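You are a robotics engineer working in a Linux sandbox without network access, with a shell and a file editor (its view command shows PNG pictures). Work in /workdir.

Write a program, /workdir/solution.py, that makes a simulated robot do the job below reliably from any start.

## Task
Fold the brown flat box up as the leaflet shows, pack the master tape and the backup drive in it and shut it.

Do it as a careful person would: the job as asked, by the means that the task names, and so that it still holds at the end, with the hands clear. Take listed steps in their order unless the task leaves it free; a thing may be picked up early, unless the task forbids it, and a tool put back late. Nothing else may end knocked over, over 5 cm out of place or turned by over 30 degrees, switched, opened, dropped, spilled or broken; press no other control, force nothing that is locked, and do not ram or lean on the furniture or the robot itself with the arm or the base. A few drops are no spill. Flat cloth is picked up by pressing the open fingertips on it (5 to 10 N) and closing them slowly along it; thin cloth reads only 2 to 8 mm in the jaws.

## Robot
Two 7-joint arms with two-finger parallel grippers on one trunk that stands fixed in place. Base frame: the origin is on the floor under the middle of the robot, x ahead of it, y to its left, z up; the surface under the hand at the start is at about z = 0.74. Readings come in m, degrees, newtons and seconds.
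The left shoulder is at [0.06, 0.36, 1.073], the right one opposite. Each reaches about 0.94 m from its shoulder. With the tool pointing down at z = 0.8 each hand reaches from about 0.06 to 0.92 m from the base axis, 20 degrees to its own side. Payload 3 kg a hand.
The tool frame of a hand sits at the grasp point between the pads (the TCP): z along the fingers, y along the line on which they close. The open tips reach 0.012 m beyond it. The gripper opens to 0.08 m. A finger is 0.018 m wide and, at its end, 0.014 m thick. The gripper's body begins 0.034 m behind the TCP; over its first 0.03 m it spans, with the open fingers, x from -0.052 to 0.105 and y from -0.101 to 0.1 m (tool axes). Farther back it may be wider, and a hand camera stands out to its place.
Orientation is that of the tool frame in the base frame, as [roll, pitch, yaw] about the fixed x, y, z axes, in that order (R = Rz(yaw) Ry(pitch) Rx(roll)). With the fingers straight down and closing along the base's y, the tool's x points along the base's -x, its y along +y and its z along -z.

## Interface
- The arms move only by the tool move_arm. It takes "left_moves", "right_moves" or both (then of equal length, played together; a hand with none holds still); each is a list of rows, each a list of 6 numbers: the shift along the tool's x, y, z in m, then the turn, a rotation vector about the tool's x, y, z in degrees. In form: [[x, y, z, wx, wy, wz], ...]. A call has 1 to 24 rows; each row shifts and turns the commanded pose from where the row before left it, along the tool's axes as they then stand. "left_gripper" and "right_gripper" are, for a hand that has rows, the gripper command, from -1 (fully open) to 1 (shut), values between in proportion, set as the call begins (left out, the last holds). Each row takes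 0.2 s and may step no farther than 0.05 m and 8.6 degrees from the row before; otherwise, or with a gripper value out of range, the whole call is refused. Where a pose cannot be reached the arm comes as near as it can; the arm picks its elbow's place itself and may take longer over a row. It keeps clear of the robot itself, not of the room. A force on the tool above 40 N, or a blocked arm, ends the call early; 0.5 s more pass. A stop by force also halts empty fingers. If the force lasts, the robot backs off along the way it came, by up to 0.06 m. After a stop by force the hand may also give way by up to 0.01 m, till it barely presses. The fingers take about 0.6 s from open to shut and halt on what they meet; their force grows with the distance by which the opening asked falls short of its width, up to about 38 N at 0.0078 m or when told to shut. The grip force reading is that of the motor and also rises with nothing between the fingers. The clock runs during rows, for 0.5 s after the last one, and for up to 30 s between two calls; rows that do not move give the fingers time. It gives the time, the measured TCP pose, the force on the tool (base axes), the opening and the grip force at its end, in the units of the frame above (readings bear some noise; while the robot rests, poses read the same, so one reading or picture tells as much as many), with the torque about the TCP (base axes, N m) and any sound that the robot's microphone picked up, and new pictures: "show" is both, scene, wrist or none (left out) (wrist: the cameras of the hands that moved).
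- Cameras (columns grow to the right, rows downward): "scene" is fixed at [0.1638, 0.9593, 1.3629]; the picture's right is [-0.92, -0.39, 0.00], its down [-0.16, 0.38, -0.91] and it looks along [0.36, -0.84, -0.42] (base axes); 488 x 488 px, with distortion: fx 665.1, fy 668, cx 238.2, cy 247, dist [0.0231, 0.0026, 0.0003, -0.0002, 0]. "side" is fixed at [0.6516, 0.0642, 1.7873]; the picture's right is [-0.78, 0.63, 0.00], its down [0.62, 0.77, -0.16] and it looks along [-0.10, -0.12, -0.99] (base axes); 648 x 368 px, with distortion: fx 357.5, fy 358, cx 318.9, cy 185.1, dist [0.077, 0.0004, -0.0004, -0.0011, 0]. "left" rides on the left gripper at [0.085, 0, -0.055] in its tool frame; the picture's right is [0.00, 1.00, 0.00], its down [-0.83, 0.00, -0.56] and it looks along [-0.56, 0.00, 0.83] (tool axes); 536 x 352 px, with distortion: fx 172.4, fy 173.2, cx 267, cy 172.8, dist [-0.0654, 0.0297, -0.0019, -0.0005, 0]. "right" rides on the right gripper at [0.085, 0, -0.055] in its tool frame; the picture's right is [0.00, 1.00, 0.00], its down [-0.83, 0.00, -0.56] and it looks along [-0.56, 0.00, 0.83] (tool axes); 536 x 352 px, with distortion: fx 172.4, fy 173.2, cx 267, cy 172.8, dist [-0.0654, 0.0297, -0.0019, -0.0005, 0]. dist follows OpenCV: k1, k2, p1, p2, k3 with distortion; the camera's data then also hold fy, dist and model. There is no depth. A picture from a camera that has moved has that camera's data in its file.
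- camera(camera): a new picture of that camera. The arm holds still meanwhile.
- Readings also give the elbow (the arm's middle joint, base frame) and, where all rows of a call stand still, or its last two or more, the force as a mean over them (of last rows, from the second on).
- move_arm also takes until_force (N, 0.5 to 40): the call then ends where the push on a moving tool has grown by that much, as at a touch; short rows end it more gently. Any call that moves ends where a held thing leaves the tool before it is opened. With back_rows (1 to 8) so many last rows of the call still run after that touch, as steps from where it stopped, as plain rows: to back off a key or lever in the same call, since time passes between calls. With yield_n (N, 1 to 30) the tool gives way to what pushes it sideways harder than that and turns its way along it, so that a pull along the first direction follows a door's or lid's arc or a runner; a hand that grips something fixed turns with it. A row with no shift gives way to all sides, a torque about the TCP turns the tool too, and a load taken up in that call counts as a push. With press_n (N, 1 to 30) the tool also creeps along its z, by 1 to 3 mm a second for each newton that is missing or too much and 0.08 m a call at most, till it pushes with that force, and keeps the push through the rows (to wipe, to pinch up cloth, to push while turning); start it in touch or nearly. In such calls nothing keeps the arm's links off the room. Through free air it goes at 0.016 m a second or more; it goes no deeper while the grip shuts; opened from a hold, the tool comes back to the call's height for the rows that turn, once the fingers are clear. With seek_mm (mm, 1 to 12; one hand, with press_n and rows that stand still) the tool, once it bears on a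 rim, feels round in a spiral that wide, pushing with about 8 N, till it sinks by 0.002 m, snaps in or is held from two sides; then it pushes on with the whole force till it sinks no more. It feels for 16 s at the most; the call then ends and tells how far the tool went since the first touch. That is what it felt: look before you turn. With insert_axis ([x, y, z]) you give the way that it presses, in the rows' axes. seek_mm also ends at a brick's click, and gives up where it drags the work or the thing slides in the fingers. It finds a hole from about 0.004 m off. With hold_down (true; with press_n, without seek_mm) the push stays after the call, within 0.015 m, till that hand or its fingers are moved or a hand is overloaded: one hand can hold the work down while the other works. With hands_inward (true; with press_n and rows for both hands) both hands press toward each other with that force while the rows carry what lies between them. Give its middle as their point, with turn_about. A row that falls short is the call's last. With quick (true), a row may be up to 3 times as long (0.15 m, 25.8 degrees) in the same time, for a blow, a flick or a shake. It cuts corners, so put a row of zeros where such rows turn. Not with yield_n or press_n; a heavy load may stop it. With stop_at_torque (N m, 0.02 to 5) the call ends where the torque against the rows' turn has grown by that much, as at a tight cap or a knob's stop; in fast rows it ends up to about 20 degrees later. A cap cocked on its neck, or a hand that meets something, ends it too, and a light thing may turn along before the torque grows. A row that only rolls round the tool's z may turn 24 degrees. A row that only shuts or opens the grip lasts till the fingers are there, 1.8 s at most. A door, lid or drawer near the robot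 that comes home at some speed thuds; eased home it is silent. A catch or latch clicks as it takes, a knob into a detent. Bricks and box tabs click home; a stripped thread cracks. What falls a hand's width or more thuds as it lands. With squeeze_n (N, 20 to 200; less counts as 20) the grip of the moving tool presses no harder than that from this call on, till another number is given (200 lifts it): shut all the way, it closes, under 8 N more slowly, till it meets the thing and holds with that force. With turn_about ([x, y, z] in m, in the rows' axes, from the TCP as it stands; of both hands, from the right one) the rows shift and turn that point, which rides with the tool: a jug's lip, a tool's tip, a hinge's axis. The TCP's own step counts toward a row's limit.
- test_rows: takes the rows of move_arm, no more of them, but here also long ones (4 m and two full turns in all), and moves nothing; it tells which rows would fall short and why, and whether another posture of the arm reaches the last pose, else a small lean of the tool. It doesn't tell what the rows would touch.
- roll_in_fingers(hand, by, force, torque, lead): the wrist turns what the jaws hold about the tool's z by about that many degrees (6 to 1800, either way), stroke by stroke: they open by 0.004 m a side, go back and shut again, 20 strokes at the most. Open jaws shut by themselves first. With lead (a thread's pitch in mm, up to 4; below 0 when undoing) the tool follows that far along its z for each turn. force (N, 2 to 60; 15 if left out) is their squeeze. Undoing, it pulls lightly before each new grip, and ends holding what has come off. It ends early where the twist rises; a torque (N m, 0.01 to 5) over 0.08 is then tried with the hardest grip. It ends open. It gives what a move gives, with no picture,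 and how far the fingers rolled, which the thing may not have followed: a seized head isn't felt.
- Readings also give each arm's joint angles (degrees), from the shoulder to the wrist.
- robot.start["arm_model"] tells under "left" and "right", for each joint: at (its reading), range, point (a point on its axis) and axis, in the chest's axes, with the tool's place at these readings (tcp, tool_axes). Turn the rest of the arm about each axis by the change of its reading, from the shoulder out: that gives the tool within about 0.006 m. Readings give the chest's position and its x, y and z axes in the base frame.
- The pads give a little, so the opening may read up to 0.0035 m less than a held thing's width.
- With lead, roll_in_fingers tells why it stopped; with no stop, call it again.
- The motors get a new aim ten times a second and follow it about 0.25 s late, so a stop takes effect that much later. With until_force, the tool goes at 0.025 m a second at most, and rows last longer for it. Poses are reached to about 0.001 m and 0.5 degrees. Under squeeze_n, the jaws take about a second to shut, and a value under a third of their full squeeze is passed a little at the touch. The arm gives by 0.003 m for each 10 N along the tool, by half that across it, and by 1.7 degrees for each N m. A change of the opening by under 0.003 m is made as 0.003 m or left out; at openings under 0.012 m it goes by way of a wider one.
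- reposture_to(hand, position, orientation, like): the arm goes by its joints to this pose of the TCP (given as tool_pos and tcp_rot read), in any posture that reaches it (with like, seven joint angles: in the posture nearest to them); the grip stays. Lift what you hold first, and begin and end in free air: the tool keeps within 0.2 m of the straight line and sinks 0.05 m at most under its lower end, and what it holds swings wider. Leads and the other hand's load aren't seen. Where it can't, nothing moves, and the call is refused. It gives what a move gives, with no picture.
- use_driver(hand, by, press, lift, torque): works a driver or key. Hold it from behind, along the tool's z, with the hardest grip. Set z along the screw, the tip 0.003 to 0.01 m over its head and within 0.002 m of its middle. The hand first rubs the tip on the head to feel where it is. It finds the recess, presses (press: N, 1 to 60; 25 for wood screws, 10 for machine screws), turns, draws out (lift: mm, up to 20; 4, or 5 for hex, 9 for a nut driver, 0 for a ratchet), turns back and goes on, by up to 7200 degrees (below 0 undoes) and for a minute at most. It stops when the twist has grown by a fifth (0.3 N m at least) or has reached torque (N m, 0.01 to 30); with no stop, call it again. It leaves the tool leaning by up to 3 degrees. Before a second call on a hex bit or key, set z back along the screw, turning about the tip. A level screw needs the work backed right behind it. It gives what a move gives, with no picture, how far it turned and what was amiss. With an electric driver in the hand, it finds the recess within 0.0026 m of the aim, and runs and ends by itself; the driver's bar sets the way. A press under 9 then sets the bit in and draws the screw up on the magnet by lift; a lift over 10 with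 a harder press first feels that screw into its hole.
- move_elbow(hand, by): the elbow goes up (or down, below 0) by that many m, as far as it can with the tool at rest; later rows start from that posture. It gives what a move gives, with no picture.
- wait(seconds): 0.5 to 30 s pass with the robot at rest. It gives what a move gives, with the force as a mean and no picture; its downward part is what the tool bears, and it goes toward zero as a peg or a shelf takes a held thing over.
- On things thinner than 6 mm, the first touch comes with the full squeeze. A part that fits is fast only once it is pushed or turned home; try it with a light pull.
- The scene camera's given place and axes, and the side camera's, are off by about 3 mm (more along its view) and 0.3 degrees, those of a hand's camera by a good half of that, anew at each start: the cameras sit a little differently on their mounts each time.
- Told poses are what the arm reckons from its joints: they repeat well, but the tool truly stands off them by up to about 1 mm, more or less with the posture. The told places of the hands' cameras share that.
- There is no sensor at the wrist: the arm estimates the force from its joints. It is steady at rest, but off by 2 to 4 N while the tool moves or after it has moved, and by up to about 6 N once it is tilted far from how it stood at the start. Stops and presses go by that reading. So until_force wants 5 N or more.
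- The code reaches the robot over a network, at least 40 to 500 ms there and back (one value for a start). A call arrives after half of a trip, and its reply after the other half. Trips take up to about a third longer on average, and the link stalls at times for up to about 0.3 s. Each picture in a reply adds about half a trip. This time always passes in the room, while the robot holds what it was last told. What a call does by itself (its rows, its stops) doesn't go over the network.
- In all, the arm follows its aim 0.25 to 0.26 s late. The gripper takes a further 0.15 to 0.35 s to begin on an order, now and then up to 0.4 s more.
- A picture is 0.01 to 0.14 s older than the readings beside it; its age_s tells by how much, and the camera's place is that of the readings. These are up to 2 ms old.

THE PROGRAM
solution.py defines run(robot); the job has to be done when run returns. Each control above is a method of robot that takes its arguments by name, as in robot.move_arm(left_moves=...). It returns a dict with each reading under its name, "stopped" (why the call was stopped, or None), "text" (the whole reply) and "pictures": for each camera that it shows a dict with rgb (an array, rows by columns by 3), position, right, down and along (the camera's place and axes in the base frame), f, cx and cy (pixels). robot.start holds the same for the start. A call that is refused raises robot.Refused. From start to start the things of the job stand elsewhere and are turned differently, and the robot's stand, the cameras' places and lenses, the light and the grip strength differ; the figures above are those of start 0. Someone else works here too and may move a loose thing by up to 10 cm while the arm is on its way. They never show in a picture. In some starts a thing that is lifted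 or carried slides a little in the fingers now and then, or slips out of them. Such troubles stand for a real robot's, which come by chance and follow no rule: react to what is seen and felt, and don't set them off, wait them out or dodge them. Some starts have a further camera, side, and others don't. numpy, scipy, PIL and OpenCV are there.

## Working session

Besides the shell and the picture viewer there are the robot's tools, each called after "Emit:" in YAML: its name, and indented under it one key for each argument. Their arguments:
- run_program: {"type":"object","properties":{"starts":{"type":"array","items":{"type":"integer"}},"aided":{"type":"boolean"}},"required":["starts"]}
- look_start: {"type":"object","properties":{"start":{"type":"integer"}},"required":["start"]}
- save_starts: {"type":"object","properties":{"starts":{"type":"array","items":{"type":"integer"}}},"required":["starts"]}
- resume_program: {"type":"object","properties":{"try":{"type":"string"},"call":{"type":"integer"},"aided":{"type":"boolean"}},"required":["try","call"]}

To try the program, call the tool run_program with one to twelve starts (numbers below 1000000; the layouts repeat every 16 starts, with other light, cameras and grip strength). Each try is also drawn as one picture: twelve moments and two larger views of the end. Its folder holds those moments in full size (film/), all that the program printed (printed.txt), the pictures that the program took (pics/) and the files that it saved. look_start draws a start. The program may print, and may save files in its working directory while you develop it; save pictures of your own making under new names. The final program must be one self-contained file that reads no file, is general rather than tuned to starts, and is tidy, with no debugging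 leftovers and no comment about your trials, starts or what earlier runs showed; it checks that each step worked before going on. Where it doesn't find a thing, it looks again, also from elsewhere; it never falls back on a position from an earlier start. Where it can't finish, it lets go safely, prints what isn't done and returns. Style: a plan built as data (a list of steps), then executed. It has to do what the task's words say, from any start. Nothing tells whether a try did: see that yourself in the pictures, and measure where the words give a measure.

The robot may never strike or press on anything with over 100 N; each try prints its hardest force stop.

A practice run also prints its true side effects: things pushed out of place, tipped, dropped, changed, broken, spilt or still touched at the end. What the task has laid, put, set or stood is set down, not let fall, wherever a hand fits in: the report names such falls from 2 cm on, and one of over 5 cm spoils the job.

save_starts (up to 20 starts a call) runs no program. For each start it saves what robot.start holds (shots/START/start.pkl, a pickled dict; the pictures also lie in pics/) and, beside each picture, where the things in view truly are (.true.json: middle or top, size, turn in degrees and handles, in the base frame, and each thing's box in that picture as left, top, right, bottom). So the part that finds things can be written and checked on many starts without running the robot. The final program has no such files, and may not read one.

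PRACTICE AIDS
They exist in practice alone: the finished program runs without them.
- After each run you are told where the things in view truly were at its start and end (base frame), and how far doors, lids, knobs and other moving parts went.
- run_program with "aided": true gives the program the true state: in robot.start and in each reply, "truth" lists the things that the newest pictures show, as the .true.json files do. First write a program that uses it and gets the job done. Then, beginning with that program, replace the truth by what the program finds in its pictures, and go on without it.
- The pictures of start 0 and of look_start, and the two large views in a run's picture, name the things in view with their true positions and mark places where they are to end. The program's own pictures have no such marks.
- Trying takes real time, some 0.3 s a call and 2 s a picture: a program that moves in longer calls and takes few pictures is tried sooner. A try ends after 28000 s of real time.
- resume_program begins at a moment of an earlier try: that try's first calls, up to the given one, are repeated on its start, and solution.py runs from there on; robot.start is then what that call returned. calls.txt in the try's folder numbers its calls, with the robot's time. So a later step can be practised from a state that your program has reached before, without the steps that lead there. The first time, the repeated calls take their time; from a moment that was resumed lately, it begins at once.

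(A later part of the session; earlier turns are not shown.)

```bash
cd /workdir/src; cat 5_job.py
```

```text
# ----------------------------------------------------------------------------------- the workplace

SURE = 0.5  # the share of its edges that a view has to bear out for a thing to count as found
SURVEY = [{LEFT: stance((350, 230, 370), 180), RIGHT: stance((350, -230, 370), 180)},
          {LEFT: stance((620, 240, 340), 90), RIGHT: stance((620, -200, 340), 270)},
          {LEFT: stance((520, 330, 340), 140), RIGHT: stance((450, -380, 340), 230)},
          {LEFT: stance((700, 150, 340), 30), RIGHT: stance((700, -150, 340), 330)}]
HOME = {LEFT: stance((380, 420, ALOFT), 90), RIGHT: stance((380, -420, ALOFT), 270)}
LID_VIEW = stance((-150, 60, 260), 180)  # in the box's frame
PIVOT = (0, 57, 0)  # the middle of the blank
WORK_PLACES = np.array(list(itertools.product(range(340, 701, 12), range(-200, 161, 12), range(-125, -34, 5))))


class Job:
    """The two hands, the things and what is known of them."""

    def __init__(self, robot):
        self.link = Link(robot)
        self.hands = {name: Hand(self.link, name) for name in (LEFT, RIGHT)}
        self.box = new_box()
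        self.goods = {name: new_goods(name) for name in GOODS}  # those that are not yet packed
        self.room, self.lane = None, False

    def lid_slope(self):
        return self.box.state['back wall'] + self.box.state['lid']

    def lid_hulls(self):
        """The back wall and the lid, if they stand high."""
        hulls = list(itertools.compress(self.box.hulls(self.box.state), self.box.hanging_on(['back wall'])))
        return hulls if max(hull[:, 2].max() for hull in hulls) > 70 else []

    def in_box(self, thing):
        x, y, _ = self.box.frame.local(Pose(thing.frame.origin, np.eye(3))).p
        return self.box.state['left side'] > 45 and abs(x) < 80 and abs(y) < 70

    # Getting about

    def rise(self, hand, height=HOVER):
        if hand.aim.p[2] < height - 2:
            hand.move(hand.arm.within_reach(raised(hand.aim, height)))

    def travel(self, hand, pose, wide=False):
        """Take the hand to a pose in free air, high enough to clear what lies on the way."""
        if np.linalg.norm(hand.aim.p - pose.p) < 25 and np.trace(hand.aim.axes.T @ pose.axes) > 2.98:
            return hand.move(pose) if np.linalg.norm(hand.aim.p - pose.p) > 3 else None
        tight = not self.room or self.lid_hulls()
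        tight = tight or self.room.read(self.room.tall, np.linspace(hand.aim.p, pose.p, 12)).min() < 170
        height = ALOFT if tight else HOVER
        self.rise(hand)
        if hand.aim.p[2] < height - 20:
            self.climb(hand, hand.arm.within_reach(raised(hand.aim, height)))
        over = raised(pose, max(pose.p[2], height))
        hand.fly(hand.arm.within_reach(over) if pose.p[2] < height - 20 else over, wide)
        if hand.aim.p[2] > pose.p[2] + 1:
            self.climb(hand, pose, wide)

    def climb(self, hand, pose, wide=False):
        """Go up or down: straight beside the raised lid, elsewhere by the joints."""
        x, y, _ = self.box.frame.local(pose).p
        if not self.room or self.lid_hulls() and y > 30 and abs(x) < 250:
            hand.move(pose)
        else:
            hand.fly(pose, wide)

    def go_home(self, name):
        self.travel(self.hands[name], HOME[name])

    def stage(self, poses):
        """Bring these hands to these poses in the box's frame, and a hand that has none out of the way."""
        poses = {name: self.box.frame(pose) for name, pose in poses.items()}
        for name in sorted(self.hands, key=lambda name: -self.hands[name].aim.p[0]):
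            hand, rival = self.hands[name], OTHER[name]
            way = np.linspace(self.hands[rival].aim.p, poses.get(rival, HOME[rival]).p, 12)[:, None, :2]
            arm = hand.aim.p + np.outer((0, 100, 200), unit(hand.arm.points[0] - hand.aim.p))
            crossing = (np.linalg.norm(way - arm[:, :2], axis=2) < (185, 130, 130)).any()
            if name not in poses or crossing and np.linalg.norm(way[-1] - way[0]) > 25:
                self.go_home(name)
        for name in sorted(poses, key=lambda name: poses[name].p[0]):
            self.travel(self.hands[name], poses[name], wide=True)
        return [self.hands[name] for name in poses]

    def let_go(self):
        """Put down what is carried, open the jaws and draw both hands back."""
        for hand in self.hands.values():
            hand.aim = hand.pose
            with suppress(Trouble):
                if hand.holding:
                    hand.touch(hand.aim.p[2])
            with suppress(Trouble):
                if hand.aim.p[2] < HOVER - 10:
                    hand.shift(UP * 4, step=2, jaws=hand.opening + 12, squeeze_n=200)
                    hand.shift(-hand.aim.axes[:, 2] * 50, step=10)
        for name, hand in sorted(self.hands.items(), key=lambda item: -item[1].aim.p[0]):
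            for dodge in ((0, 0, 0), (0, -120 * SIDE[name], 0), (80, 0, 20)):
                with suppress(Trouble):
                    if any(dodge):
                        hand.shift(vec(*dodge), step=20)
                    self.go_home(name)
                    break

    # Looking

    def believe(self, thing, views, creases=None, radius=120, turn=24):
        """Take over what the views show of a thing, if they show it well."""
        inside = thing is not self.box and self.in_box(thing)
        thing.state['z'] = 3 * inside
        state, share = recognise(thing, views, creases, radius, turn, CARD if inside else TABLE)
        if share > SURE:
            thing.state = state
        return share > SURE

    def survey(self, things, creases=None, rounds=1):
        """Look at the table from high up, from more and more places, until these things are found."""
        views = []
        for count, poses in enumerate(SURVEY, 1):
            for name, pose in poses.items():
                self.travel(self.hands[name], pose)
            views += [hand.view() for hand in self.hands.values()]
            if count >= rounds and all(self.believe(t, views, creases, 900, 180) for t in things):
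                return views
            if count > rounds:
                views = views[2:]
        raise Trouble('not found: ' + ', '.join(thing.name for thing in things))

    def look(self, hands, creases=None):
        """Find the box, and the angles of these creases, from where one of the hands is, or else from high up."""
        if not any(self.believe(self.box, [hand.view()], creases) for hand in hands):
            self.survey([self.box], creases)

    def inspect(self, name, creases=None, viewpoint=(10, 35)):
        """Look down on the whole box, to see how these creases have come out."""
        view = stance((viewpoint[0] * SIDE[name], viewpoint[1], 170), 90 - 90 * SIDE[name])
        if self.lid_hulls() or 'lid' in (creases or {}):
            name, view = LEFT, LID_VIEW
        hand, = self.stage({name: view})
        hand.open(0)
        self.look([hand], creases)

    def approach(self, poses, creases=None):
        """Stage the hands, and look until the box is seen to be where they expect it."""
        angles = {name: self.box.state[name] for name in self.box.names[1:]}
        for _ in range(4):
            before, hands = self.box.place, self.stage(poses)
            aim = hands[0].aim
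            self.look(hands, creases)
            self.box.state.update(angles)
            if np.linalg.norm((self.box.place - before) * (1, 1, 3)) < 25:
                return (self.box.frame, *(hands if hands[0].aim is aim else self.stage(poses)))
        raise Trouble('the box does not stay where it is')

    # Finding room

    def itinerary(self, needs):
        """A place for the box at each of the coming steps: room to work, near the middle, and few moves."""
        places, move = np.r_[[self.box.place], WORK_PLACES], 25
        awkward = ((places[:, 1] + 20) / 80) ** 2 + (wrap(places[:, 2] + 90) / 28) ** 2
        ahead = [np.zeros(len(places))]
        for need in needs[::-1]:
            risk = (np.maximum(10 - self.room.margins(need, places), 0) ** 2).sum(1) / 10
            ahead.insert(0, risk + awkward + np.minimum(ahead[0], ahead[0].min() + move))
        here, stops, flat = 0, [], not self.walls()
        for cost in ahead[:-1]:
            turn = abs(wrap(places[:, 2] - places[here, 2]))
            cost = cost + np.linalg.norm(places[:, :2] - places[here, :2], axis=1) / 30 + move * (flat & (turn > 4))
            here, flat = (cost + move * (np.arange(len(places)) != here)).argmin(), False
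            stops.append(places[here])
        return stops

    def make_room(self, needs):
        """Slide the box to where there is room for the work ahead."""
        loose = [thing for thing in self.goods.values() if not self.in_box(thing)]
        self.room.mind(low=footprint([thing.hulls(thing.state)[0] for thing in loose], 15))
        for _ in range(14):
            goal = self.itinerary(needs)[0]
            if np.array_equal(goal, self.box.place) or self.lid_slope() > 110:
                return
            self.slide(goal)
        raise Trouble('the box does not get to a place with room')

    def route(self, goal):
        """The box's way to the goal. To turn the flat blank takes room for two hands beside it."""
        turn, shape = wrap(goal[2] - self.box.place[2]), outline(self.box, self.box.state)
        goal, sense = vec(*goal[:2], self.box.place[2] + turn), np.sign(turn)
        needs = Needs([(name, wall_grip(self.box, name)) for name in self.walls()[:1]], shape, [(0, 10), (0, 90)])
        if self.walls():
            return self.room.route(needs, self.box.place, goal, PIVOT)
        return self.room.route(needs, self.box.place, goal, PIVOT,
                               turnable=lambda places: np.max([spare for spare, _ in self.couples(places, sense)], 0))

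    def couples(self, places, sense):
        """Both ways for the hands to turn the blank at these places: the room to spare, and where they push."""
        points = [places * (1, 1, 0) + rotation(np.outer(places[:, 2], UP)) @ post for _, post in couple(sense)]
        for names in ((LEFT, RIGHT), (RIGHT, LEFT)):
            paths = dict(zip(names, points))
            spare = [self.room.margins(Needs([(name, Pose(UP * 13, HOME[name].axes))], shut=True), path * (1, 1, 0))
                     for name, path in paths.items()]
            yield np.c_[(*spare, paths[LEFT][:, 1] - paths[RIGHT][:, 1] + 60)].min(1), paths

    def walls(self):
        return [name for name in self.hands if self.box.state[f'{name} side'] > 45]

    def slide(self, goal):
        """Take the box to the goal by a side wall. The flat blank is taken over one leg of its way."""
        there, turning, onward = legs = self.route(goal)
        if self.walls():
            hand = self.drag(without_halts(legs), [(name, wall_grip(self.box, name)) for name in self.walls()])
        elif np.linalg.norm(there[-1] - there[0]) < 10 and abs(turning[-1, 2] - turning[0, 2]) > 4:
            hand = self.turn_blank(turning)
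        else:
            way = there if np.linalg.norm(there[-1] - there[0]) >= 10 else onward * (1, 1, 0) + UP * there[0, 2]
            ahead = np.degrees(np.arctan2(*(way[-1] - way[0])[1::-1])) - way[0, 2]
            grips = [(name, stance((0, 40, 3), ahead + turn, heading(ahead) * 20, at))
                     for turn, at in ((0, HEEL), (180, TOE)) for name in self.hands]
            hand = self.drag(way, grips)
        self.rise(hand)
        self.inspect(hand.name)

    def drag(self, way, grips):
        """Move the box with a wall in the jaws, or with trailing fingertips pressed on its base."""
        def ease(grip):
            return np.minimum(self.room.margins(Needs([grip]), way).min(0), (15, 15, 15, 99)) @ (3, 3, 3, 1)

        name, grip = max(grips, key=ease)
        frame, hand = self.approach({name: raised(grip, HOVER)})
        if np.linalg.norm(self.box.place[:2] - way[0, :2]) > 20:
            return hand
        if self.walls():
            clamp(hand, frame(grip))
            hand.go(*[Frame(*place)(grip) for place in way], step=15, turn=4)
            hand.open(44)
            self.box.state.update(zip(('x', 'y', 'yaw'), way[-1]))
        else:
            land(hand, frame(grip), 0, 11)
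            with suppress(Trouble):  # if the blank catches, the rest of the way is left for the next go
                hand.go(raised(Frame(*way[-1])(grip), hand.aim.p[2]), step=7)
            self.box.state.update(zip('xy', frame.origin + hand.pose.p - frame(grip).p))
        return hand

    def turn_blank(self, turning):
        """Two fingers push on opposite edges of the flat blank, as far round as the arms can follow."""
        before, start, turn = self.box.place, self.box.frame, turning[-1, 2] - turning[0, 2]
        sense = np.sign(turn)
        places = turned(before, PIVOT, sense * np.arange(0, abs(turn) + 8, 6)[:24])
        clear = self.room.margins(Needs(outline=outline(self.box, self.box.state)), places)[:, 0] > -14
        options = [(np.append((spare > -8) & clear, False).argmin(), paths) for spare, paths in self.couples(places, sense)]
        count, paths = max(options, key=lambda option: option[0])
        if count < 3:
            raise Trouble('the blank cannot be reached from two sides')
        poses = {name: [stance(point, 180 + 90 * SIDE[name]) for point in path[:count]] for name, path in paths.items()}
        hands = self.approach({name: start.local(raised(way[0], HOVER)) for name, way in poses.items()})[1:]
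        if np.linalg.norm(self.box.place - before) > 8:
            return hands[0]
        for hand, (spot, _) in zip(hands, couple(sense)):
            feel(hand, stance(start.origin + start.axes @ spot, 180 + 90 * SIDE[hand.name]), 0)
            hand.move(raised(hand.aim, 25), raised(poses[hand.name][0], 25), poses[hand.name][0])
        rows = {hand.name: hand.rows(poses[hand.name][1:]) for hand in hands}
        with suppress(Trouble):  # if the blank catches, the rest of the turn is left for the next go
            self.hands[LEFT].send(rows[LEFT], right_moves=rows[RIGHT])
        for hand in hands:
            hand.aim = hand.pose
        reached = np.linalg.norm(paths[RIGHT][:count] - self.hands[RIGHT].aim.p, axis=1).argmin()
        self.box.state.update(zip(('x', 'y', 'yaw'), places[reached] - UP * 4 * sense))
        self.rise(hands[1])
        return hands[0]


def couple(sense):
    """For each of two fingers that turn the blank this way: a spot on the card and its place beside it."""
    return [((-108 * sense, -60, 3), (-152 * sense, -75, 1.5)), ((95 * sense, 190, 3), (139 * sense, 190, 1.5))]


def wall_grip(box, name):
    """A grip on a side wall that keeps the hand clear of the front wall or else of the lid."""
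    return side_grip(SIDE[name], -38, 30, 25) if box.state['front wall'] > 80 else side_grip(SIDE[name], 42)


def side_grip(side, y, lean=22, height=17):
    """The jaws astride a side wall, the wrist leaning towards the nearer end of the box."""
    return stance((86.5 * side, y, height), 90 * np.sign(y), (0, lean * np.sign(y)))


def clamp(hand, pose):
    hand.open(44)
    hand.move(raised(pose, max(hand.aim.p[2], pose.p[2])), pose)
    if not 0.8 < hand.grasp(200) < 7:
        raise Trouble(f'the {hand.name} hand has no wall in its jaws')


def land(hand, pose, opening, force):
    """Put the fingertips down at a pose and lean on them."""
    hand.open(opening)
    hand.move(raised(pose, hand.aim.p[2]), raised(pose, pose.p[2] + 8))
    hand.touch()
    hand.bear(force)


def feel(hand, pose, opening):
    """Touch the blank, to learn at what height the hand's arm reckons the table to be."""
    land(hand, pose, opening, 12)
    hand.correct(UP * (hand.pose.p[2] - pose.p[2] + 0.3))
```

```bash
cd /workdir/src; cat 6_act.py
```

```text
# ----------------------------------------------------------------------------------------- actions

class Action:
    """Something to do. It names the poses that take the most room and the angles that it is to leave."""
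    stances = ()    # pairs of a hand and a pose in the box's frame
    feet = ()       # points of the box's frame that need the table under them
    yaws = (-125, -60)  # how the box may be turned
    together = True  # whether the two hands work at the same time
    goal = {}       # crease: (least, most)
    doubts = {}     # the same for where a try may leave the creases
    leaves = {}     # the angles that creases have once the goal is reached
    hand, viewpoint, finished = LEFT, (10, 35), False

    def check(self, job):
        if self.doubts:
            job.inspect(self.hand, self.doubts, self.viewpoint)
        if self.done(job):
            job.box.state.update(self.leaves)

    def done(self, job):
        if self.goal:
            return all(least <= job.box.state[name] <= most for name, (least, most) in self.goal.items())
        return self.finished


class Survey(Action):
    """Find the blank, the goods, the table's edge and everything that has to be kept clear of."""

    def run(self, job):
        things = [job.box, *job.goods.values()]
        for hand in job.hands.values():
            hand.open(80)
            job.rise(hand, ALOFT + 40)
        for thing in things:
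            thing.state.update(x=550, y=0)
        views = job.survey(things, rounds=2)
        shoulders = {name: hand.arm.points[0] for name, hand in job.hands.items()}
        job.room = Room(views, job.box, job.goods.values(), shoulders)
        self.finished = True


class FeelTable(Action):
    """Let a hand learn the table's height where the box is going to be folded."""

    def __init__(self, hand):
        self.hand, self.grip = hand, stance((0, 0, 3), -90)
        self.stances, self.feet = [(hand, self.grip)], [(0, 0)]

    def run(self, job):
        frame, hand = job.approach({self.hand: raised(self.grip, HOVER)})
        feel(hand, frame(self.grip), 80)
        job.rise(hand)
        self.finished = True


class Calibrate(Action):
    """Each hand sees the flat blank from two opposite sides.

    That tells how its camera sits on its mount, and how far the two arms' reckonings are apart.
    """
    poses = [stance((0, -20, 150), -90), stance((0, 110, 150), 90)]
    stances, together = list(itertools.product((LEFT, RIGHT), poses)), False

    def run(self, job):
        box, everything, places = job.box, job.box.hanging_on(['base']), []
        for name, hand in job.hands.items():
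            views = [job.approach({name: pose})[1].view() for pose in self.poses]
            hand.lens.mount = np.zeros(6)
            state = fit(box, box.state, views, {'x': 10, 'y': 10, 'yaw': 5}, everything, (8, 5, 3, 2), lens=hand.lens)
            if any(support(box, state, [view], everything) @ (1, -SURE) < 0 for view in views):
                hand.lens.mount = np.zeros(6)
                raise Trouble('the views of the blank do not agree')
            box.state = state
            places.append(box.frame.origin)
        self.finished = np.linalg.norm(places[0] - places[1]) < 8
        if self.finished:
            job.hands[LEFT].correct(places[0] - places[1])


class Crease(Action):
    """Fold a panel far beyond its angle with the shut fingers, so that it springs back to about that.

    The fingers work at `along` on the crease and go round to the angle `peak`, where they press with
    `press`. The other hand holds the blank at `hold`.
    """
    vague = None    # creases beyond which the panels are no guide to where the box is
    berth = 7       # how far beyond the panel's edge the fingers come down
    firmness = 11   # the least push on the edge of a panel that is to be lifted
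    rising = ((18, 0), (36, 0), (54, 0))    # the panel's angle and the hand's lean while it is lifted

    def __init__(self, hand, name, along, goal, hold, peak, press=0, depth=None):
        self.hand, self.name, self.along, self.goal, self.doubts = hand, name, along, {name: goal}, {name: (0, 125)}
        self.hold, self.peak, self.press, panel = hold, peak, press, PANELS[name]
        self.facing, self.out, self.hinge = panel.out, heading(panel.out), panel.hinge
        self.depth = depth or (np.array(panel.outline) @ self.out[:2]).max() - self.hinge
        self.view = self.toe(self.depth + 6, HOVER - 12)
        self.stances = [(hand, pose) for pose in (self.view, self.toe(self.depth + self.berth, 7), self.arc(peak))]
        self.stances.append((OTHER[hand], hold))
        self.feet = [self.toe(self.depth - 25, 0).p[:2], hold.p[:2]]

    def toe(self, beyond, z, lean=15):
        point = self.out * (self.hinge + beyond) + abs(heading(self.facing + 90)) * self.along + UP * z
        return stance(point, self.facing, self.out * lean, TOE)

    def arc(self, angle):
        """The fingers behind the panel, and from 140 degrees on on top of its edge."""
        radius = self.depth - np.interp(angle, (100, 125, 140), (9, 6, 0))
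        return self.toe(radius * cos(angle) + 1.5 * sin(angle) - np.interp(angle, (125, 140), (0, 6)),
                        1.5 + radius * sin(angle) - 1.5 * cos(angle), np.interp(angle, (100, 150), (15, 0)))

    def descent(self, heights, lean):
        """The way down to the panel's edge, slow at its end."""
        return ([self.toe(self.depth + self.berth, z, lean) for z in (48, 14)]
                + [self.toe(self.depth + 7, z, lean) for z in heights])

    def lift(self, frame, hand):
        """Nothing gets under a flat panel: push on its edge and take it up by friction, before it creeps off."""
        radius, further = self.depth - 6, 0
        for _ in range(4):
            hand.move(*map(frame, self.descent((8, 4, 2, 0.8), 0)))
            for _ in range(2):
                hand.go(*[frame(self.toe(radius - further, z, 0)) for z in (0.5, -0.5, -1.5, -2.5)], step=6)
                push = hand.reading('force') @ frame.axes @ self.out
                if push > self.firmness:
                    break
                further += min((self.firmness + 3 - push) / 2, 4) * (further < 8)
            hand.go(*[frame(self.toe(radius * cos(a) + 1.5 * sin(a) - further, radius * sin(a), lean))
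                      for a, lean in self.rising])
            load = np.linalg.norm(hand.reading('force'))
            hand.go(frame(self.toe(self.depth + 8, 48, 0)), step=15)
            if load > 5.5:
                return

    def fold(self, frame, hand):
        depth, clear = self.depth, min(75, 0.56 * self.peak - 18)
        hand.move(*map(frame, self.descent((8, 5, 4), 8)))
        path = [self.toe(depth - 4, 4, 8), self.toe(0.73 * depth, 0.68 * depth - 8)]
        path += [self.arc(angle) for angle in [*np.arange(50, self.peak - 5, 15), self.peak]]
        hand.go(*map(frame, path), step=7)
        if self.press:
            hand.stay(10, press_n=self.press)
        path = [self.arc(angle) for angle in [*np.arange(self.peak - 15, clear, -15), clear]]
        hand.go(*map(frame, path + [self.toe(depth * cos(clear) + 8, depth + 14)]), step=8)

    def run(self, job):
        frame, hand, holder = job.approach({self.hand: self.view, OTHER[self.hand]: raised(self.hold, HOVER)}, self.vague)
        hand.open(0)
        land(holder, frame(self.hold), 80, 27)
        if job.box.state[self.name] < 14:
            self.lift(frame, hand)
        self.fold(frame, hand)
        hand.move(frame(self.view))
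        job.rise(holder)
        job.box.state.update(self.leaves)


def holding(x, y, facing, lean=12):
    """The open fingertips on the flat blank, the wrist leaning towards `facing`."""
    return stance((x, y, 3), facing, heading(facing) * lean, HEEL)


class FoldSide(Crease):
    """Fold up a side wall. On the way down its ears meet the blank, and stay bent back."""
    viewpoint = (70, 20)

    def __init__(self, hand):
        hold = holding(-58 * SIDE[hand], 22, 90 + 90 * SIDE[hand])
        super().__init__(hand, f'{hand} side', -25, (76, 106), hold, 158, 26)
        self.leaves = {f'{hand} {end} ear': -39 for end in ('front', 'back')}


class TurnEar(Action):
    """Swing an ear into the box, beyond square, while the other hand holds the opposite wall."""

    def __init__(self, hand, end):
        self.name, self.hand, self.side, self.end = f'{hand} {end} ear', hand, SIDE[hand], -1 if end == 'front' else 1
        self.goal, self.doubts, self.viewpoint = {self.name: (72, 110)}, {self.name: (-39, 120)}, (10, -35 * self.end)
        self.grip = side_grip(-self.side, -42 * self.end)
        self.view = stance((60 * self.side, 135 * self.end, HOVER), 90 * self.end)
        self.stances = [(hand, self.push(-50, 10)), (hand, self.push(168)), (hand, self.view), (OTHER[hand], self.grip)]
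        self.feet = [(0, 10)]

    def push(self, angle, gap=0, z=24):
        radius, back = 34 - 2 * self.end, 1.5 + 14.5 * abs(cos(angle)) + 9 * abs(sin(angle)) + gap
        x, y = 86.5 - radius * sin(angle) + back * cos(angle), 73 + radius * cos(angle) + back * sin(angle)
        return stance((x * self.side, y * self.end, z), 90 * self.end, (0, 10 * self.end))

    def run(self, job):
        frame, hand, holder = job.approach({self.hand: self.view, OTHER[self.hand]: raised(self.grip, HOVER)})
        hand.open(0)
        clamp(holder, frame(self.grip))
        hand.move(frame(self.push(-50, 10, 80)), frame(self.push(-50, 10)))
        hand.go(*[frame(self.push(angle)) for angle in (-50, -25, 0, 22, 45, 68, 90, 112, 135, 168)], step=8)
        hand.go(*[frame(self.push(angle)) for angle in (135, 112, 90, 75)], frame(self.push(75, z=75)), step=12)
        hand.move(frame(self.view))
        holder.open(44)
        job.rise(holder)


FRONT_VIEW = stance((45, -125, HOVER), 0)


class BendInnerWall(Crease):
    """Crease the inner wall. Bearing on its edge for longer keeps the wall's narrow top on the table."""
    rising = ((18, 0), (36, 0), (54, -7), (68, -14), (80, -20))
    firmness, leaves = 14, {'wall top': 9}

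    def __init__(self):
        super().__init__(RIGHT, 'inner wall', 0, (58, 110), holding(-9, 115, 180), 170)


class RaiseFront(Crease):
    """Raise the front wall half way, with the inner wall on it, so that the jaws can straddle the two."""
    viewpoint, vague, berth = (10, -125), {'front wall': (0, 25)}, 34

    def __init__(self):
        super().__init__(RIGHT, 'front wall', 0, (28, 70), holding(-9, 115, 180), 88, depth=51)
        self.doubts = {'front wall': (0, 50), 'inner wall': (70, 90)}


class LockFront(Action):
    """Pinch the inner wall down over the ears and press the wall's top until the tabs click home."""
    goal, doubts = {'front wall': (72, 100)}, {'front wall': (35, 90), 'wall top': (40, 88)}
    leaves = {'front wall': 89, 'wall top': 85, 'inner wall': 95, 'left side': 90, 'right side': 90,
              'left front ear': 90, 'right front ear': 90}
    hand, viewpoint, feet, yaws = RIGHT, (10, -125), [(-50, -80), (45, -73)], (-100, -72)
    earlier = np.inf  # the clicks that were heard before this step
    hold, thumb = stance((-40, 97, 3), 180), stance((-50, -73, 52), 180, (-15, 0))

    def __init__(self):
        self.stances = [(RIGHT, self.finger(-130, z, 36)) for z in (15, HOVER - 30)]
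        self.stances += [(RIGHT, self.wall(87, 45)), (RIGHT, self.wall(87, 0)), (LEFT, self.hold), (LEFT, self.thumb)]

    @staticmethod
    def finger(y, z, lean, opening=62):
        """The right hand with the tip of its outer finger at this place."""
        return stance((45, y, z), 0, (0, -lean), (0, opening / 2, 12))

    def wall(self, angle, lean, opening=62, radius=33):
        return self.finger(-76.5 - radius * cos(angle) - 1.5 * sin(angle),
                           1.5 + radius * sin(angle) - 1.5 * cos(angle), lean, opening)

    def pinch(self, frame, hand):
        """The outer finger raises the front wall; the inner one sweeps the inner wall down towards it."""
        hand.move(frame(self.finger(-130, HOVER - 30, 36)), frame(self.finger(-130, 15, 36)))
        path = [self.finger(-103, 16, 36)] + [self.wall(*a) for a in ((55, 38), (70, 41), (87, 45))]
        hand.go(*map(frame, path), step=7)
        for lean, opening, radius in ((45, 54, 34), (43, 47, 35), (38, 40, 35), (20, 34, 32), (6, 27, 27),
                                      (0, 20, 22), (0, 13, 17)):
            with suppress(Slipped):
                hand.go(frame(self.wall(87, lean, opening, radius)), step=2.5, turn=4, jaws=opening)
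        with suppress(Slipped):
            hand.go(frame(stance((45, -73, 19), 0)), step=3, jaws=0, squeeze_n=20)
        hand.stay(4)
        for z, opening in ((16, 22), (10, 24), (8, 24)):  # tabs that catch on the base need a lower grip
            if hand.opening > 11.5:
                hand.stay(3, opening)
                hand.aim = hand.pose
                hand.go(frame(self.finger(-77.5, z, 0, opening)), step=3)
                with suppress(Slipped):
                    hand.stay(5, 0, squeeze_n=200)

    def run(self, job):
        self.earlier = min(self.earlier, job.link.clicks)
        frame, hand, holder = job.approach({RIGHT: FRONT_VIEW, LEFT: raised(self.hold, HOVER)})
        hand.open(62)
        land(holder, frame(self.hold), 80, 27)
        self.pinch(frame, hand)
        job.rise(holder, 110)
        holder.move(frame(raised(self.thumb, 110)), jaws=0)
        land(holder, frame(self.thumb), 0, 18)
        hand.stay(4, 14)
        hand.aim = hand.pose
        hand.go(frame(stance((45, -73, 12), 0)), step=3)
        for force in (32, 34, 35, 35, 35):  # the squeeze brings the tabs over their slots; they sink as it eases
            holder.bear(force)
            hand.stay(5, 0, squeeze_n=200)
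            hand.stay(4, 14)
            if job.link.clicks >= self.earlier + 2:
                break
        holder.move(frame(raised(self.thumb, 90)), frame(stance((-150, 0, HOVER), 180)))
        hand.open(62)
        hand.move(raised(hand.aim, 90), frame(FRONT_VIEW))
        job.box.state.update(self.leaves)

    def done(self, job):
        return job.link.clicks >= self.earlier + 2 and super().done(job)


class FoldWing(Crease):
    """Fold up a wing of the lid a little beyond square, so that it will pass inside the side wall."""
    viewpoint = (70, 110)

    def __init__(self, hand):
        hold = holding(-55 * SIDE[hand], 195, 90 + 90 * SIDE[hand])
        super().__init__(hand, f'{hand} wing', 195, (85, 120), hold, 165, 14)
        self.leaves = {self.name: 95}


def on_lid(wall, lid, along, off):
    """The y and z of a point that lies `along` the lid and `off` its inner face, at these two angles."""
    slope = wall + lid
    return (76.5 + 43 * cos(wall) + along * cos(slope) - off * sin(slope),
            1.5 + 43 * sin(wall) + along * sin(slope) + off * cos(slope))


class RaiseLid(Action):
    """Take the lid by its left wing and swing the back wall upright. Both spring back half way."""
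    goal = {'back wall': (24, 70), 'lid': (10, 60)}
    doubts, feet = {'back wall': (0, 55), 'lid': (0, 45)}, [(0, 10), (0, 190)]
    grip = side_grip(1, -38, 30, 25)

    def __init__(self):
        self.stances = [(LEFT, self.wing(0, 0)), (LEFT, self.wing(88, 17)), (RIGHT, self.grip),
                        (RIGHT, raised(self.grip, HOVER))]

    @staticmethod
    def wing(wall, lid):
        return stance((-80.5, *on_lid(wall, lid, 70, 20)), 90, (0, -0.48 * (wall + lid)), (0, 0, 0))

    def run(self, job):
        now = job.box.state['back wall'], job.box.state['lid']
        waiting = Pose(self.wing(*now).p - self.wing(*now).axes[:, 2] * 110, self.wing(*now).axes)
        frame, hand, holder = job.approach({LEFT: waiting, RIGHT: raised(self.grip, HOVER)})
        hand.open(36)
        clamp(holder, frame(self.grip))
        hand.move(frame(waiting), frame(self.wing(*now)))
        if not 0.8 < hand.grasp(20) < 7:
            raise Trouble('the wing is not in the jaws')
        path = [a for a in ((2, 10), (5, 22), (10, 35), (18, 45), (30, 47)) if sum(a) > sum(now)]
        path += [(45, 45), (58, 38), (70, 30), (80, 23), (88, 17), (75, 29), (60, 44), (45, 60), (46, 48), (47, 38)]
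        hand.go(*[frame(self.wing(*a)) for a in path], step=12)
        job.box.state.update({'back wall': 42, 'lid': 26})
        hand.open(36)
        hand.shift(-hand.aim.axes[:, 2] * 60 - frame.axes[:, 0] * 8, step=15)
        hand.shift(-frame.axes[:, 0] * 60)
        holder.open(44)
        job.rise(holder)


class Carry(Action):
    """Take one of the goods somewhere, with the hand on whose side it lies.

    Close to its shoulder, an arm can only take the thing with the wrist leaning away.
    """
    grips = [stance((x, 0, 4 + lean / 10), facing, heading(facing) * -lean)
             for facing in (0, 180) for x, lean in ((0, 0), (-10, 0), (10, 0), (-18, 0), (18, 0), (0, 20))]

    def __init__(self, name):
        self.name, self.size = name, GOODS[name]

    def others(self, job):
        return [other.hulls(other.state)[0] for name, other in job.goods.items() if name != self.name]

    def above(self, job, pose):
        return job.hands[self.hand].arm.within_reach(raised(pose, HOVER))

    def take(self, job):
        """Grasp the thing across its width, where the fingers have most room; gives the grip."""
        thing, width = job.goods[self.name], self.size.width
        if not job.in_box(thing):
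            self.hand = LEFT if thing.place[1] > min(job.box.place[1], 0) - 60 else RIGHT
        hand = job.hands[self.hand]
        job.room.mind(low=footprint(self.others(job)), tall=footprint(job.lid_hulls()))
        job.go_home(OTHER[self.hand])

        def ease(grip):
            spare = np.minimum(job.room.margins(Needs([(self.hand, grip)]), thing.place[None])[0], (0, 20, 0, 20))
            roll = hand.arm.posture(self.above(job, thing.frame(grip)))[6] - hand.arm.middle[6]
            return spare @ (2, 1, 1, 0.5) - 200 * (spare[3] < -16) - 100 * leaning(grip) - abs(grip.p[0]) / 3 - abs(roll) / 6

        for _ in range(4):
            before = thing.place
            grip = max(self.grips, key=ease)
            job.travel(hand, self.above(job, thing.frame(grip)))
            hand.open(80)
            if not job.believe(thing, [hand.view()], turn=30):
                job.survey([thing])
            elif np.linalg.norm(thing.place - before) < 12:
                break
        else:
            raise Trouble(f'the {self.name} does not stay where it is')
        hand.open(width + (7 if job.in_box(thing) else 14))
        hand.move(self.above(job, thing.frame(grip)), thing.frame(raised(grip, grip.p[2] + 24)))
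        if hand.go(thing.frame(grip), step=4, until_force=7) and hand.pose.p[2] > grip.p[2] + 7:
            raise Trouble(f'a finger came down on something beside the {self.name}')
        if abs(hand.grasp(30) - width) > 4:
            raise Trouble(f'the {self.name} is not in the jaws')
        return grip

    def bring(self, job, grip, goal, floor):
        """Carry the thing no higher than the way demands, and set it down on `floor`."""
        thing, hand = job.goods[self.name], job.hands[self.hand]
        needs = Needs([(self.hand, grip)], outline(thing, {}))
        before, after = (tool_angles(Frame(*place)(grip).axes, FACING[self.hand])[0] for place in (thing.place, goal))
        goal = vec(*goal[:2], thing.place[2] + after - before)
        way = without_halts(job.room.route(needs, thing.place, goal, care=(0.3, 1, 1, 1)))
        low = LOW if job.room.margins(needs, way)[:, 0].min() < 0 else 14
        heights = np.interp(np.linalg.norm(way[:, :2] - job.box.place[:2], axis=1), (180, 220), (52 if job.walls() else low, low))
        poses = [Frame(*place, height)(grip) for place, height in zip(way, heights)]
        with suppress(Slipped):
            hand.move(*poses, step=25, turn=6)
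            hand.move(raised(poses[-1], floor + grip.p[2] + 8), step=5)
            hand.shift(-UP * 11, step=3, until_force=6)
        nearest = np.argmin([np.linalg.norm((pose.p - hand.pose.p)[:2]) for pose in poses])
        thing.state.update(zip(('x', 'y', 'yaw'), way[nearest]))
        held = hand.opening > self.size.width - 6
        hand.stay(4, self.size.width + 7, squeeze_n=200)
        if not held:
            print(f'  the {self.name} slipped out')
        return held

    def park(self, job, grip, reserved):
        """Set the thing down off the reserved cells, where it is easy to take up again; gives the spot."""
        thing, ring = job.goods[self.name], outline(job.goods[self.name], {})
        job.room.mind(low=footprint(self.others(job), 10) | reserved)
        places = job.room.places(np.arange(0, 181, 30) * -SIDE[self.hand] - tool_angles(grip.axes, 90)[0])
        places = places[(places[:, 1] - job.box.place[1]) * SIDE[self.hand] < 0]
        lack = np.maximum(20 - job.room.margins(Needs([(self.hand, grip)], ring, ring), places), 0)
        way, room = (np.linalg.norm(places[:, :2] - p[:2], axis=1) for p in (thing.place, job.room.shoulders[self.hand]))
        goal = places[(lack @ (2, 2, 2, 0.4) + 100 * (lack[:, 3] > 36) + way / 50 + np.maximum(400 - room, 0) / 5).argmin()]
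        job.room.mind(low=footprint(self.others(job)))
        self.bring(job, grip, goal, 0)
        return goal[:2]

    def check(self, job):
        thing, hand = job.goods[self.name], job.hands[self.hand]
        job.rise(hand)
        hand.open(80)
        if not job.believe(thing, [hand.view()], radius=40):
            job.survey([thing])


def leaning(pose):
    return pose.axes[2, 2] > -0.99


class Clear(Carry):
    """Move one of the goods out of the lane in which the box is going to be folded."""
    spot = np.inf

    def done(self, job):
        thing = job.goods[self.name]
        return np.linalg.norm(thing.place[:2] - self.spot) < 15 or not (job.lane & footprint(thing.hulls(thing.state))).any()

    def run(self, job):
        self.spot = self.park(job, self.take(job), job.lane)


class Pack(Carry):
    """Lay one of the goods on the base at `x`; then push it on to `rest` to make room for the other."""
    feet = [(-75, -60), (75, -60), (0, 60)]

    def __init__(self, name, x, rest):
        super().__init__(name)
        self.x, self.rest = x, rest
        self.stances, self.yaws = [(LEFT, stance((x, 0, 7), -90))], Shut.yaws

    def extent(self, job):
        """The least and the most x that the thing takes up in the box."""
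        thing, frame = job.goods[self.name], job.box.frame
        across = (thing.hulls(thing.state)[0] - frame.origin) @ frame.axes[:, 0]
        return across.min(), across.max()

    def run(self, job):
        job.approach({LEFT: LID_VIEW})
        thing, frame, (least, most) = job.goods[self.name], job.box.frame, self.extent(job)
        if not job.in_box(thing) or most - least > self.size.width + 25 or most > 50:
            grip = self.take(job)
            if leaning(grip):  # a leaning hand does not fit over the box
                self.park(job, grip, footprint(job.box.hulls(job.box.state), 60))
                return
            yaw = job.box.state['yaw'] - 90 - tool_angles(grip.axes, 90)[0]
            if not self.bring(job, grip, vec(*frame(stance((self.x, 0, 0), 0)).p[:2], yaw), 3):
                return
        if self.rest != self.x:
            hand, end = job.hands[self.hand], self.rest + self.size.width / 2 + 14.5
            start = self.extent(job)[1] + 21
            job.rise(hand)
            hand.open(0)
            hand.move(*[frame(stance((start, 0, z), -90)) for z in (HOVER - 12, 30, 8)])
            hand.go(*[frame(stance((x, 0, 8), -90)) for x in (end, end + 6)], step=5)
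            thing.state.update(zip('xy', frame(stance((self.rest, 0, 0), 0)).p))

    def check(self, job):
        super().check(job)
        leaves_room = len(job.goods) == 1 or self.extent(job)[1] < self.rest + self.size.width / 2 + 10
        self.finished = job.in_box(job.goods[self.name]) and leaves_room
        if self.finished:
            del job.goods[self.name]


class Shut(Action):
    """Push the back wall up and the lid over, tuck the flap in behind the front wall and press the lid home.

    The left fingers stand behind the back wall and the hand's body bows over onto the lid. The right
    fingers stop the box from sliding, and then tuck the flap.
    """
    goal = {'back wall': (81, 98), 'lid': (84, 102)}
    doubts = {'back wall': (35, 90), 'lid': (15, 90)}
    feet, yaws = [(-75, -50), (75, -50), (0, 60)], (-110, -35)

    def __init__(self):
        self.stances = [(LEFT, self.start(30, 18)), (LEFT, self.behind(90, 41, -27)),
                        (RIGHT, raised(self.before(-110, 80), HOVER)), (RIGHT, self.before(-90, 30))]

    @staticmethod
    def behind(wall, reach, lean, gap=0):
        y, z = on_lid(wall, 0, 0, 0)
        return stance((0, y + 2 + gap, z), 90, (0, lean), (-9, 0, 12 - reach))

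    def start(self, wall, lid):
        return self.behind(wall, 10, 28, max(25, on_lid(wall, lid, 143, 0)[0] - on_lid(wall, 0, 0, 0)[0] + 28))

    @staticmethod
    def before(y, z):
        return stance((0, y, z), -90, (0, -38), TOE)

    def run(self, job):
        job.approach({LEFT: LID_VIEW})
        wall = job.box.state['back wall']
        start = self.start(wall, job.box.state['lid'])
        frame, stop, hand = job.approach({RIGHT: raised(self.before(-110, 80), HOVER), LEFT: raised(start, 240)})
        stop.open(60)
        hand.open(0)
        stop.move(frame(self.before(-90, 80)), frame(self.before(-90, 30)))
        stop.go(frame(self.before(-78.5, 30)), step=4)
        hand.move(frame(raised(start, 240)), frame(start), step=25)
        hand.go(frame(self.behind(wall, 10, 28, 10)), step=15)
        path = ((wall + 5, 10, 28), (58, 10, 26), (70, 12, 20), (85, 15, 5, -1), (90, 20, 0, -2), (90, 32, -15, -3))
        hand.go(*[frame(self.behind(*a)) for a in path if a[0] > wall], step=5, turn=3)
        stop.go(frame(self.before(-96, 30)), frame(self.before(-96, 72)), step=10)
        stop.go(*[frame(self.before(*a)) for a in ((-82, 72), (-76, 67.5), (-69, 63.5), (-62.5, 62.5))], step=3)
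        hand.go(frame(self.behind(90, 35.5, -19.5, -3)), step=2, turn=1)
        stop.go(frame(self.before(-85, 66)), frame(self.before(-110, 80)), step=6)
        hand.go(frame(self.behind(90, 40.5, -26.3, -3)), step=2, turn=1.5)
        hand.go(*[frame(self.behind(*a)) for a in ((90, 35, -19, -3), (90, 30, -12, 6), (90, 20, 0, 30))], step=4)
        job.box.state.update({'back wall': 90, 'lid': 90})

    def done(self, job):
        return job.lid_slope() > 177 and super().done(job)
```

```bash
cd /workdir/src; cat 7_plan.py; cat 1_geo.py
```

```text
# ---------------------------------------------------------------------------------------- the plan

Step = namedtuple('Step', 'title action tries', defaults=(8,))


class MarkLane(Action):
    """Mark the part of the table that the folding will take, and the blank's way there."""

    def __init__(self, plan):
        self.plan = plan

    def run(self, job):
        job.room.mind()
        stops = job.itinerary(needs_of(self.plan, job.box))
        blanks = [np.concatenate(job.box.hulls({**job.box.state, 'x': x, 'y': y, 'yaw': yaw}))
                  for x, y, yaw in without_halts(job.route(stops[0]))]
        corners = np.c_[both_sides((195, -230), (195, 350)), np.zeros(4)]
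        areas = [corners @ frame.axes.T + frame.origin for frame in itertools.starmap(Frame, stops)]
        job.lane = footprint(blanks, 50) | footprint(map(np.concatenate, zip(areas, areas[1:])))
        self.finished = True


def make_plan():
    plan = [Step('look over the table', Survey())]
    plan += [Step('choose where to fold', MarkLane(plan))]
    plan += [Step(f'move the {name} out of the way', Clear(name)) for name in GOODS]
    plan += [Step(f'feel the table with the {hand} hand', FeelTable(hand)) for hand in (RIGHT, LEFT)]
    plan += [Step('calibrate the cameras', Calibrate())]
    plan += [Step(f'fold up the {hand} side', FoldSide(hand)) for hand in SIDE]
    plan += [Step(f'turn in the {hand} {end} ear', TurnEar(hand, end)) for hand in (RIGHT, LEFT) for end in ('front', 'back')]
    plan += [Step('crease the inner wall', BendInnerWall()),
             Step('raise the front wall', RaiseFront()),
             Step('lock the inner wall in its slots', LockFront()),
             Step('fold up the flap', Crease(LEFT, 'flap', -42, (48, 72), holding(8, 165, -90, 18), 118))]
    plan += [Step(f'fold up the {hand} wing', FoldWing(hand)) for hand in SIDE]
    plan += [Step('raise the back wall', RaiseLid()),
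             Step('pack the master tape', Pack('master tape', -26, -44)),
             Step('pack the backup drive', Pack('backup drive', 31, 31)),
             Step('shut the lid', Shut())]
    return plan


def needs_of(steps, box):
    """The room that each of these steps takes, with the box as the steps before it leave it."""
    angles, needs = dict(box.state), []
    for step in (step for step in steps if step.action.stances):
        needs.append(Needs(step.action.stances, outline(box, angles), step.action.feet, step.action.yaws, step.action.together))
        angles.update({name: min(least + 8, most) for name, (least, most) in step.action.goal.items()})
    return needs


def execute(job, plan):
    """Do the steps in their order, each until it is seen to have worked; gives those that are left."""
    tries, index = Counter(), 0
    while index < len(plan):
        step = plan[index]
        if step.action.done(job):
            index += 1
            continue
        if tries[index] == step.tries:
            break
        tries[index] += 1
        print(step.title)
        try:
            if step.action.stances:
                job.make_room(needs_of(plan[index:], job.box))
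            step.action.run(job)
            step.action.check(job)
        except Trouble as trouble:
            print(f'  {trouble}')
            job.let_go()
            with suppress(Trouble):
                if job.room:
                    job.survey([job.box], step.action.doubts)
                    step.action.check(job)
    return plan[index:]


def run(robot):
    job, left = Job(robot), make_plan()
    try:
        left = execute(job, left)
    finally:
        job.let_go()
        print('not done: ' + '; '.join(step.title for step in left) if left else 'the box is packed and shut')
"""Fold a flat mailer box, pack a master tape and a backup drive in it and shut it.

Lengths are in mm, angles in degrees, forces in N. Places are in the robot's axes, with heights counted
from the table. The box's frame has its origin under the middle of the base, x across the box and y
towards the lid.
"""
import itertools
import math
from collections import Counter, namedtuple
from contextlib import suppress

import cv2
import numpy as np
from scipy.optimize import least_squares
from scipy.spatial.transform import Rotation


class Trouble(Exception):
    """A move or a look did not go as planned."""


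class Slipped(Trouble):
    """What the jaws held has left them."""


# ---------------------------------------------------------------------------------------- geometry

UP = np.array([0.0, 0.0, 1.0])
TIP = (0, 0, 12)      # tool frame: the middle of the finger ends
TOE = (-9, 0, 12)     # their edge on the far side from the camera
HEEL = (9, 0, 12)     # their edge on the camera's side


def vec(*values):
    return np.array(values, float)


def sin(angle):
    return np.sin(np.radians(angle))


def cos(angle):
    return np.cos(np.radians(angle))


def heading(angle):
    return vec(cos(angle), sin(angle), 0)


def wrap(angle):
    return (angle + 180) % 360 - 180


def unit(v):
    return v / np.maximum(np.linalg.norm(v, axis=-1, keepdims=True), 1e-9)


def rotation(rotvec):
    return Rotation.from_rotvec(rotvec, degrees=True).as_matrix()


def tool_axes(facing, lean=(0, 0)):
    """Fingers down, the camera on the side `facing`, the wrist leaning towards +x and +y by `lean`."""
    return rotation([-lean[1], lean[0], 0]) @ rotation(UP * facing) @ np.diag([1.0, -1, -1])


def tool_angles(axes, middle):
    """The inverse of tool_axes, as [facing, lean x, lean y], with facing within 180 of `middle`."""
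    up = -axes[:, 2]
    lean = unit(up[:2]) * math.degrees(math.atan2(math.hypot(up[0], up[1]), up[2]))
    x = rotation([lean[1], -lean[0], 0]) @ axes[:, 0]
    return vec(middle + wrap(math.degrees(math.atan2(x[1], x[0])) - middle), *lean)


Pose = namedtuple('Pose', 'p axes')


def stance(point, facing, lean=(0, 0), at=TIP):
    """The pose of the tool that puts its point `at` on `point`."""
    axes = tool_axes(facing, lean[:2])
    return Pose(vec(*point) - axes @ at, axes)


def raised(pose, z):
    return Pose(vec(pose.p[0], pose.p[1], z), pose.axes)


class Frame:
    """A place on the table. Called with a pose in its own axes, it gives that pose in the robot's."""

    def __init__(self, x, y, yaw, z=0):
        self.origin, self.axes = vec(x, y, z), rotation(UP * yaw)

    def __call__(self, pose):
        return Pose(self.origin + self.axes @ pose.p, self.axes @ pose.axes)

    def local(self, pose):
        return Pose(self.axes.T @ (pose.p - self.origin), self.axes.T @ pose.axes)


# ------------------------------------------------------------------------------------------ things

# A panel leaves its parent in the direction `out`, at a crease that lies `hinge` from the origin in
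# that direction. Its outline is convex and is given as it lies in the flat blank.
Panel = namedtuple('Panel', 'parent out hinge outline')


def both_sides(*half):
    return list(half) + [(-x, y) for x, y in reversed(half)]


def box_panels():
    panels = {
        'base': Panel(None, 0, 0, both_sides((86.5, -76.5), (86.5, 76.5))),
        'front wall': Panel('base', -90, 76.5, both_sides((86, -119), (86, -76.5))),
        'wall top': Panel('front wall', -90, 119, both_sides((83, -126), (83, -119))),
        'inner wall': Panel('wall top', -90, 126, both_sides((80.5, -167.5), (82.5, -126))),
        'back wall': Panel('base', 90, 76.5, both_sides((86, 76.5), (86, 119.5))),
        'lid': Panel('back wall', 90, 119.5, both_sides((82.3, 119.5), (82.3, 262.5))),
        'flap': Panel('lid', 90, 262.5, both_sides((77, 262.5), (66, 296.5))),
    }
    side = [(86.5, -73), (129.5, -73), (129.5, 73), (86.5, 73)]
    front_ear = [(89, -73), (89, -128), (117, -128), (127, -109), (127, -73)]
    back_ear = [(89, 73), (127, 73), (127, 103), (118, 122), (89, 122)]
    wing = [(82.3, 123), (92, 127), (100, 135), (116, 161), (116, 245), (82.3, 257)]
    for name, sign, out in (('left', -1, 180), ('right', 1, 0)):
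        panels[f'{name} side'] = Panel('base', out, 86.5, np.multiply(side, (sign, 1)))
        panels[f'{name} front ear'] = Panel(f'{name} side', -90, 73, np.multiply(front_ear, (sign, 1)))
        panels[f'{name} back ear'] = Panel(f'{name} side', 90, 73, np.multiply(back_ear, (sign, 1)))
        panels[f'{name} wing'] = Panel('lid', out, 82.3, np.multiply(wing, (sign, 1)))
    return panels


PANELS = box_panels()

# Colours are log(red / green), log(blue / green) and log brightness, less those of the table.
TABLE, CARD = vec(0, 0, 0), vec(0.31, -0.165, 0.05)
ORANGE, BLUE, LABEL = vec(0.74, -0.45, -0.1), vec(0.02, 0.2, -0.3), vec(0.12, 0.1, 0.5)
SHADED_CARD, GREY = vec(0.45, -0.28, -0.7), vec(0.15, 0.03, -0.3)
COLOURS = np.array([TABLE, CARD, SHADED_CARD, ORANGE, BLUE, LABEL, GREY])

Goods = namedtuple('Goods', 'length width height colour')
GOODS = {'master tape': Goods(80, 56, 17, BLUE), 'backup drive': Goods(100, 50, 18, ORANGE)}


class Thing:
    """A tree of flat panels. Its state is a dict of x, y, yaw, z and the angle of each crease."""

    def __init__(self, name, panels, thickness, colour, shows):
        self.name, self.panels, self.thickness, self.colour = name, panels, thickness, colour
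        self.shows = vec(*shows)  # how much each of COLOURS speaks for this thing
        self.names = list(panels)
        self.state = dict.fromkeys(['x', 'y', 'yaw', 'z'] + self.names[1:], 0.0)
        self.corners, faces, samples = [], [], []
        for index, panel in enumerate(panels.values()):
            ring = np.c_[panel.outline, np.zeros(len(panel.outline))]
            self.corners.append(np.r_[ring, ring + UP * thickness])
            planes = [(*UP, thickness), (*-UP, 0)]
            for a, b in zip(ring, np.roll(ring, -1, 0)):
                normal = unit(np.cross(b - a, UP))
                normal *= np.sign(normal @ (a - ring.mean(0)))
                planes.append((*normal, normal @ a))
                count = max(1, round(np.linalg.norm(b - a) / 6))
                samples += [(index, *(a + (b - a) * (i + 0.5) / count + UP * z), *unit(b - a))
                            for i in range(count) for z in (0, thickness)]
            faces.append(planes + planes[:1] * (8 - len(planes)))
        self.faces, samples = np.array(faces), np.array(samples)
        self.owner, self.points, self.tangents = samples[:, 0].astype(int), samples[:, 1:4], samples[:, 4:]

    @property
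    def place(self):
        return vec(self.state['x'], self.state['y'], self.state['yaw'])

    @property
    def frame(self):
        return Frame(*self.place, self.state['z'])

    def placed(self, state):
        """The axes and the shift that take each panel from the flat blank to where it is."""
        frame = Frame(state['x'], state['y'], state['yaw'], state['z'])
        moves = [(frame.axes, frame.origin)]
        for name in self.names[1:]:
            panel = self.panels[name]
            axes, shift = moves[self.names.index(panel.parent)]
            fold = rotation(heading(panel.out - 90) * state[name])
            hinge = heading(panel.out) * panel.hinge + UP * self.thickness / 2
            moves.append((axes @ fold, shift + axes @ (hinge - fold @ hinge)))
        return np.array([m[0] for m in moves]), np.array([m[1] for m in moves])

    def rim(self, state, which=slice(None)):
        """Points along the edges of the panels, and the direction of the edge at each."""
        axes, shifts = (a[self.owner[which]] for a in self.placed(state))
        return (np.einsum('nij,nj->ni', axes, self.points[which]) + shifts,
                np.einsum('nij,nj->ni', axes, self.tangents[which]))

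    def hulls(self, state):
        return [corners @ axes.T + shift for corners, axes, shift in zip(self.corners, *self.placed(state))]

    def hanging_on(self, creases):
        """For each panel, whether one of these creases moves it."""
        moved = set(creases)
        for name, panel in self.panels.items():
            if panel.parent in moved:
                moved.add(name)
        return np.array([name in moved for name in self.names])

    def cast(self, state, eye, rays, ground):
        """How far each ray gets, and the colour that it should show."""
        axes, shifts = self.placed(state)
        normals = np.einsum('pij,pfj->pfi', axes, self.faces[..., :3])
        gaps = self.faces[..., 3] + np.einsum('pfi,pi->pf', normals, shifts - eye)
        slopes = (rays @ normals.reshape(-1, 3).T + 1e-12).reshape(len(rays), *gaps.shape)
        reach = gaps / slopes
        entries = np.where(slopes < 0, reach, -np.inf)
        depth = entries.max(2)
        depth[(depth < 0) | (depth > np.where(slopes > 0, reach, np.inf).min(2))] = np.inf
        ray, panel = np.arange(len(rays)), depth.argmin(1)
        face, depth = entries[ray, panel].argmax(1), depth[ray, panel]
        light = np.where(face < 2, 0.45 + 0.55 * np.clip(normals[panel, face, 2], 0, 1), 0.6)
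        return depth, np.where(np.isfinite(depth)[:, None], self.colour + np.outer(np.log(light), UP), ground)


def new_box():
    return Thing('box', PANELS, 3, CARD, (0, 1, 1, 0.5, 0.3, 0.3, 0.2))


def new_goods(name):
    length, width, height, colour = GOODS[name]
    top = Panel(None, 0, 0, both_sides((length / 2, -width / 2), (length / 2, width / 2)))
    shows = (0, 0, 0.3, 1, 0, 0.5, 0.3) if colour is ORANGE else (0, 0, 0, 0, 1, 0.8, 0.4)
    return Thing(name, {'body': top}, height, colour, shows)
```

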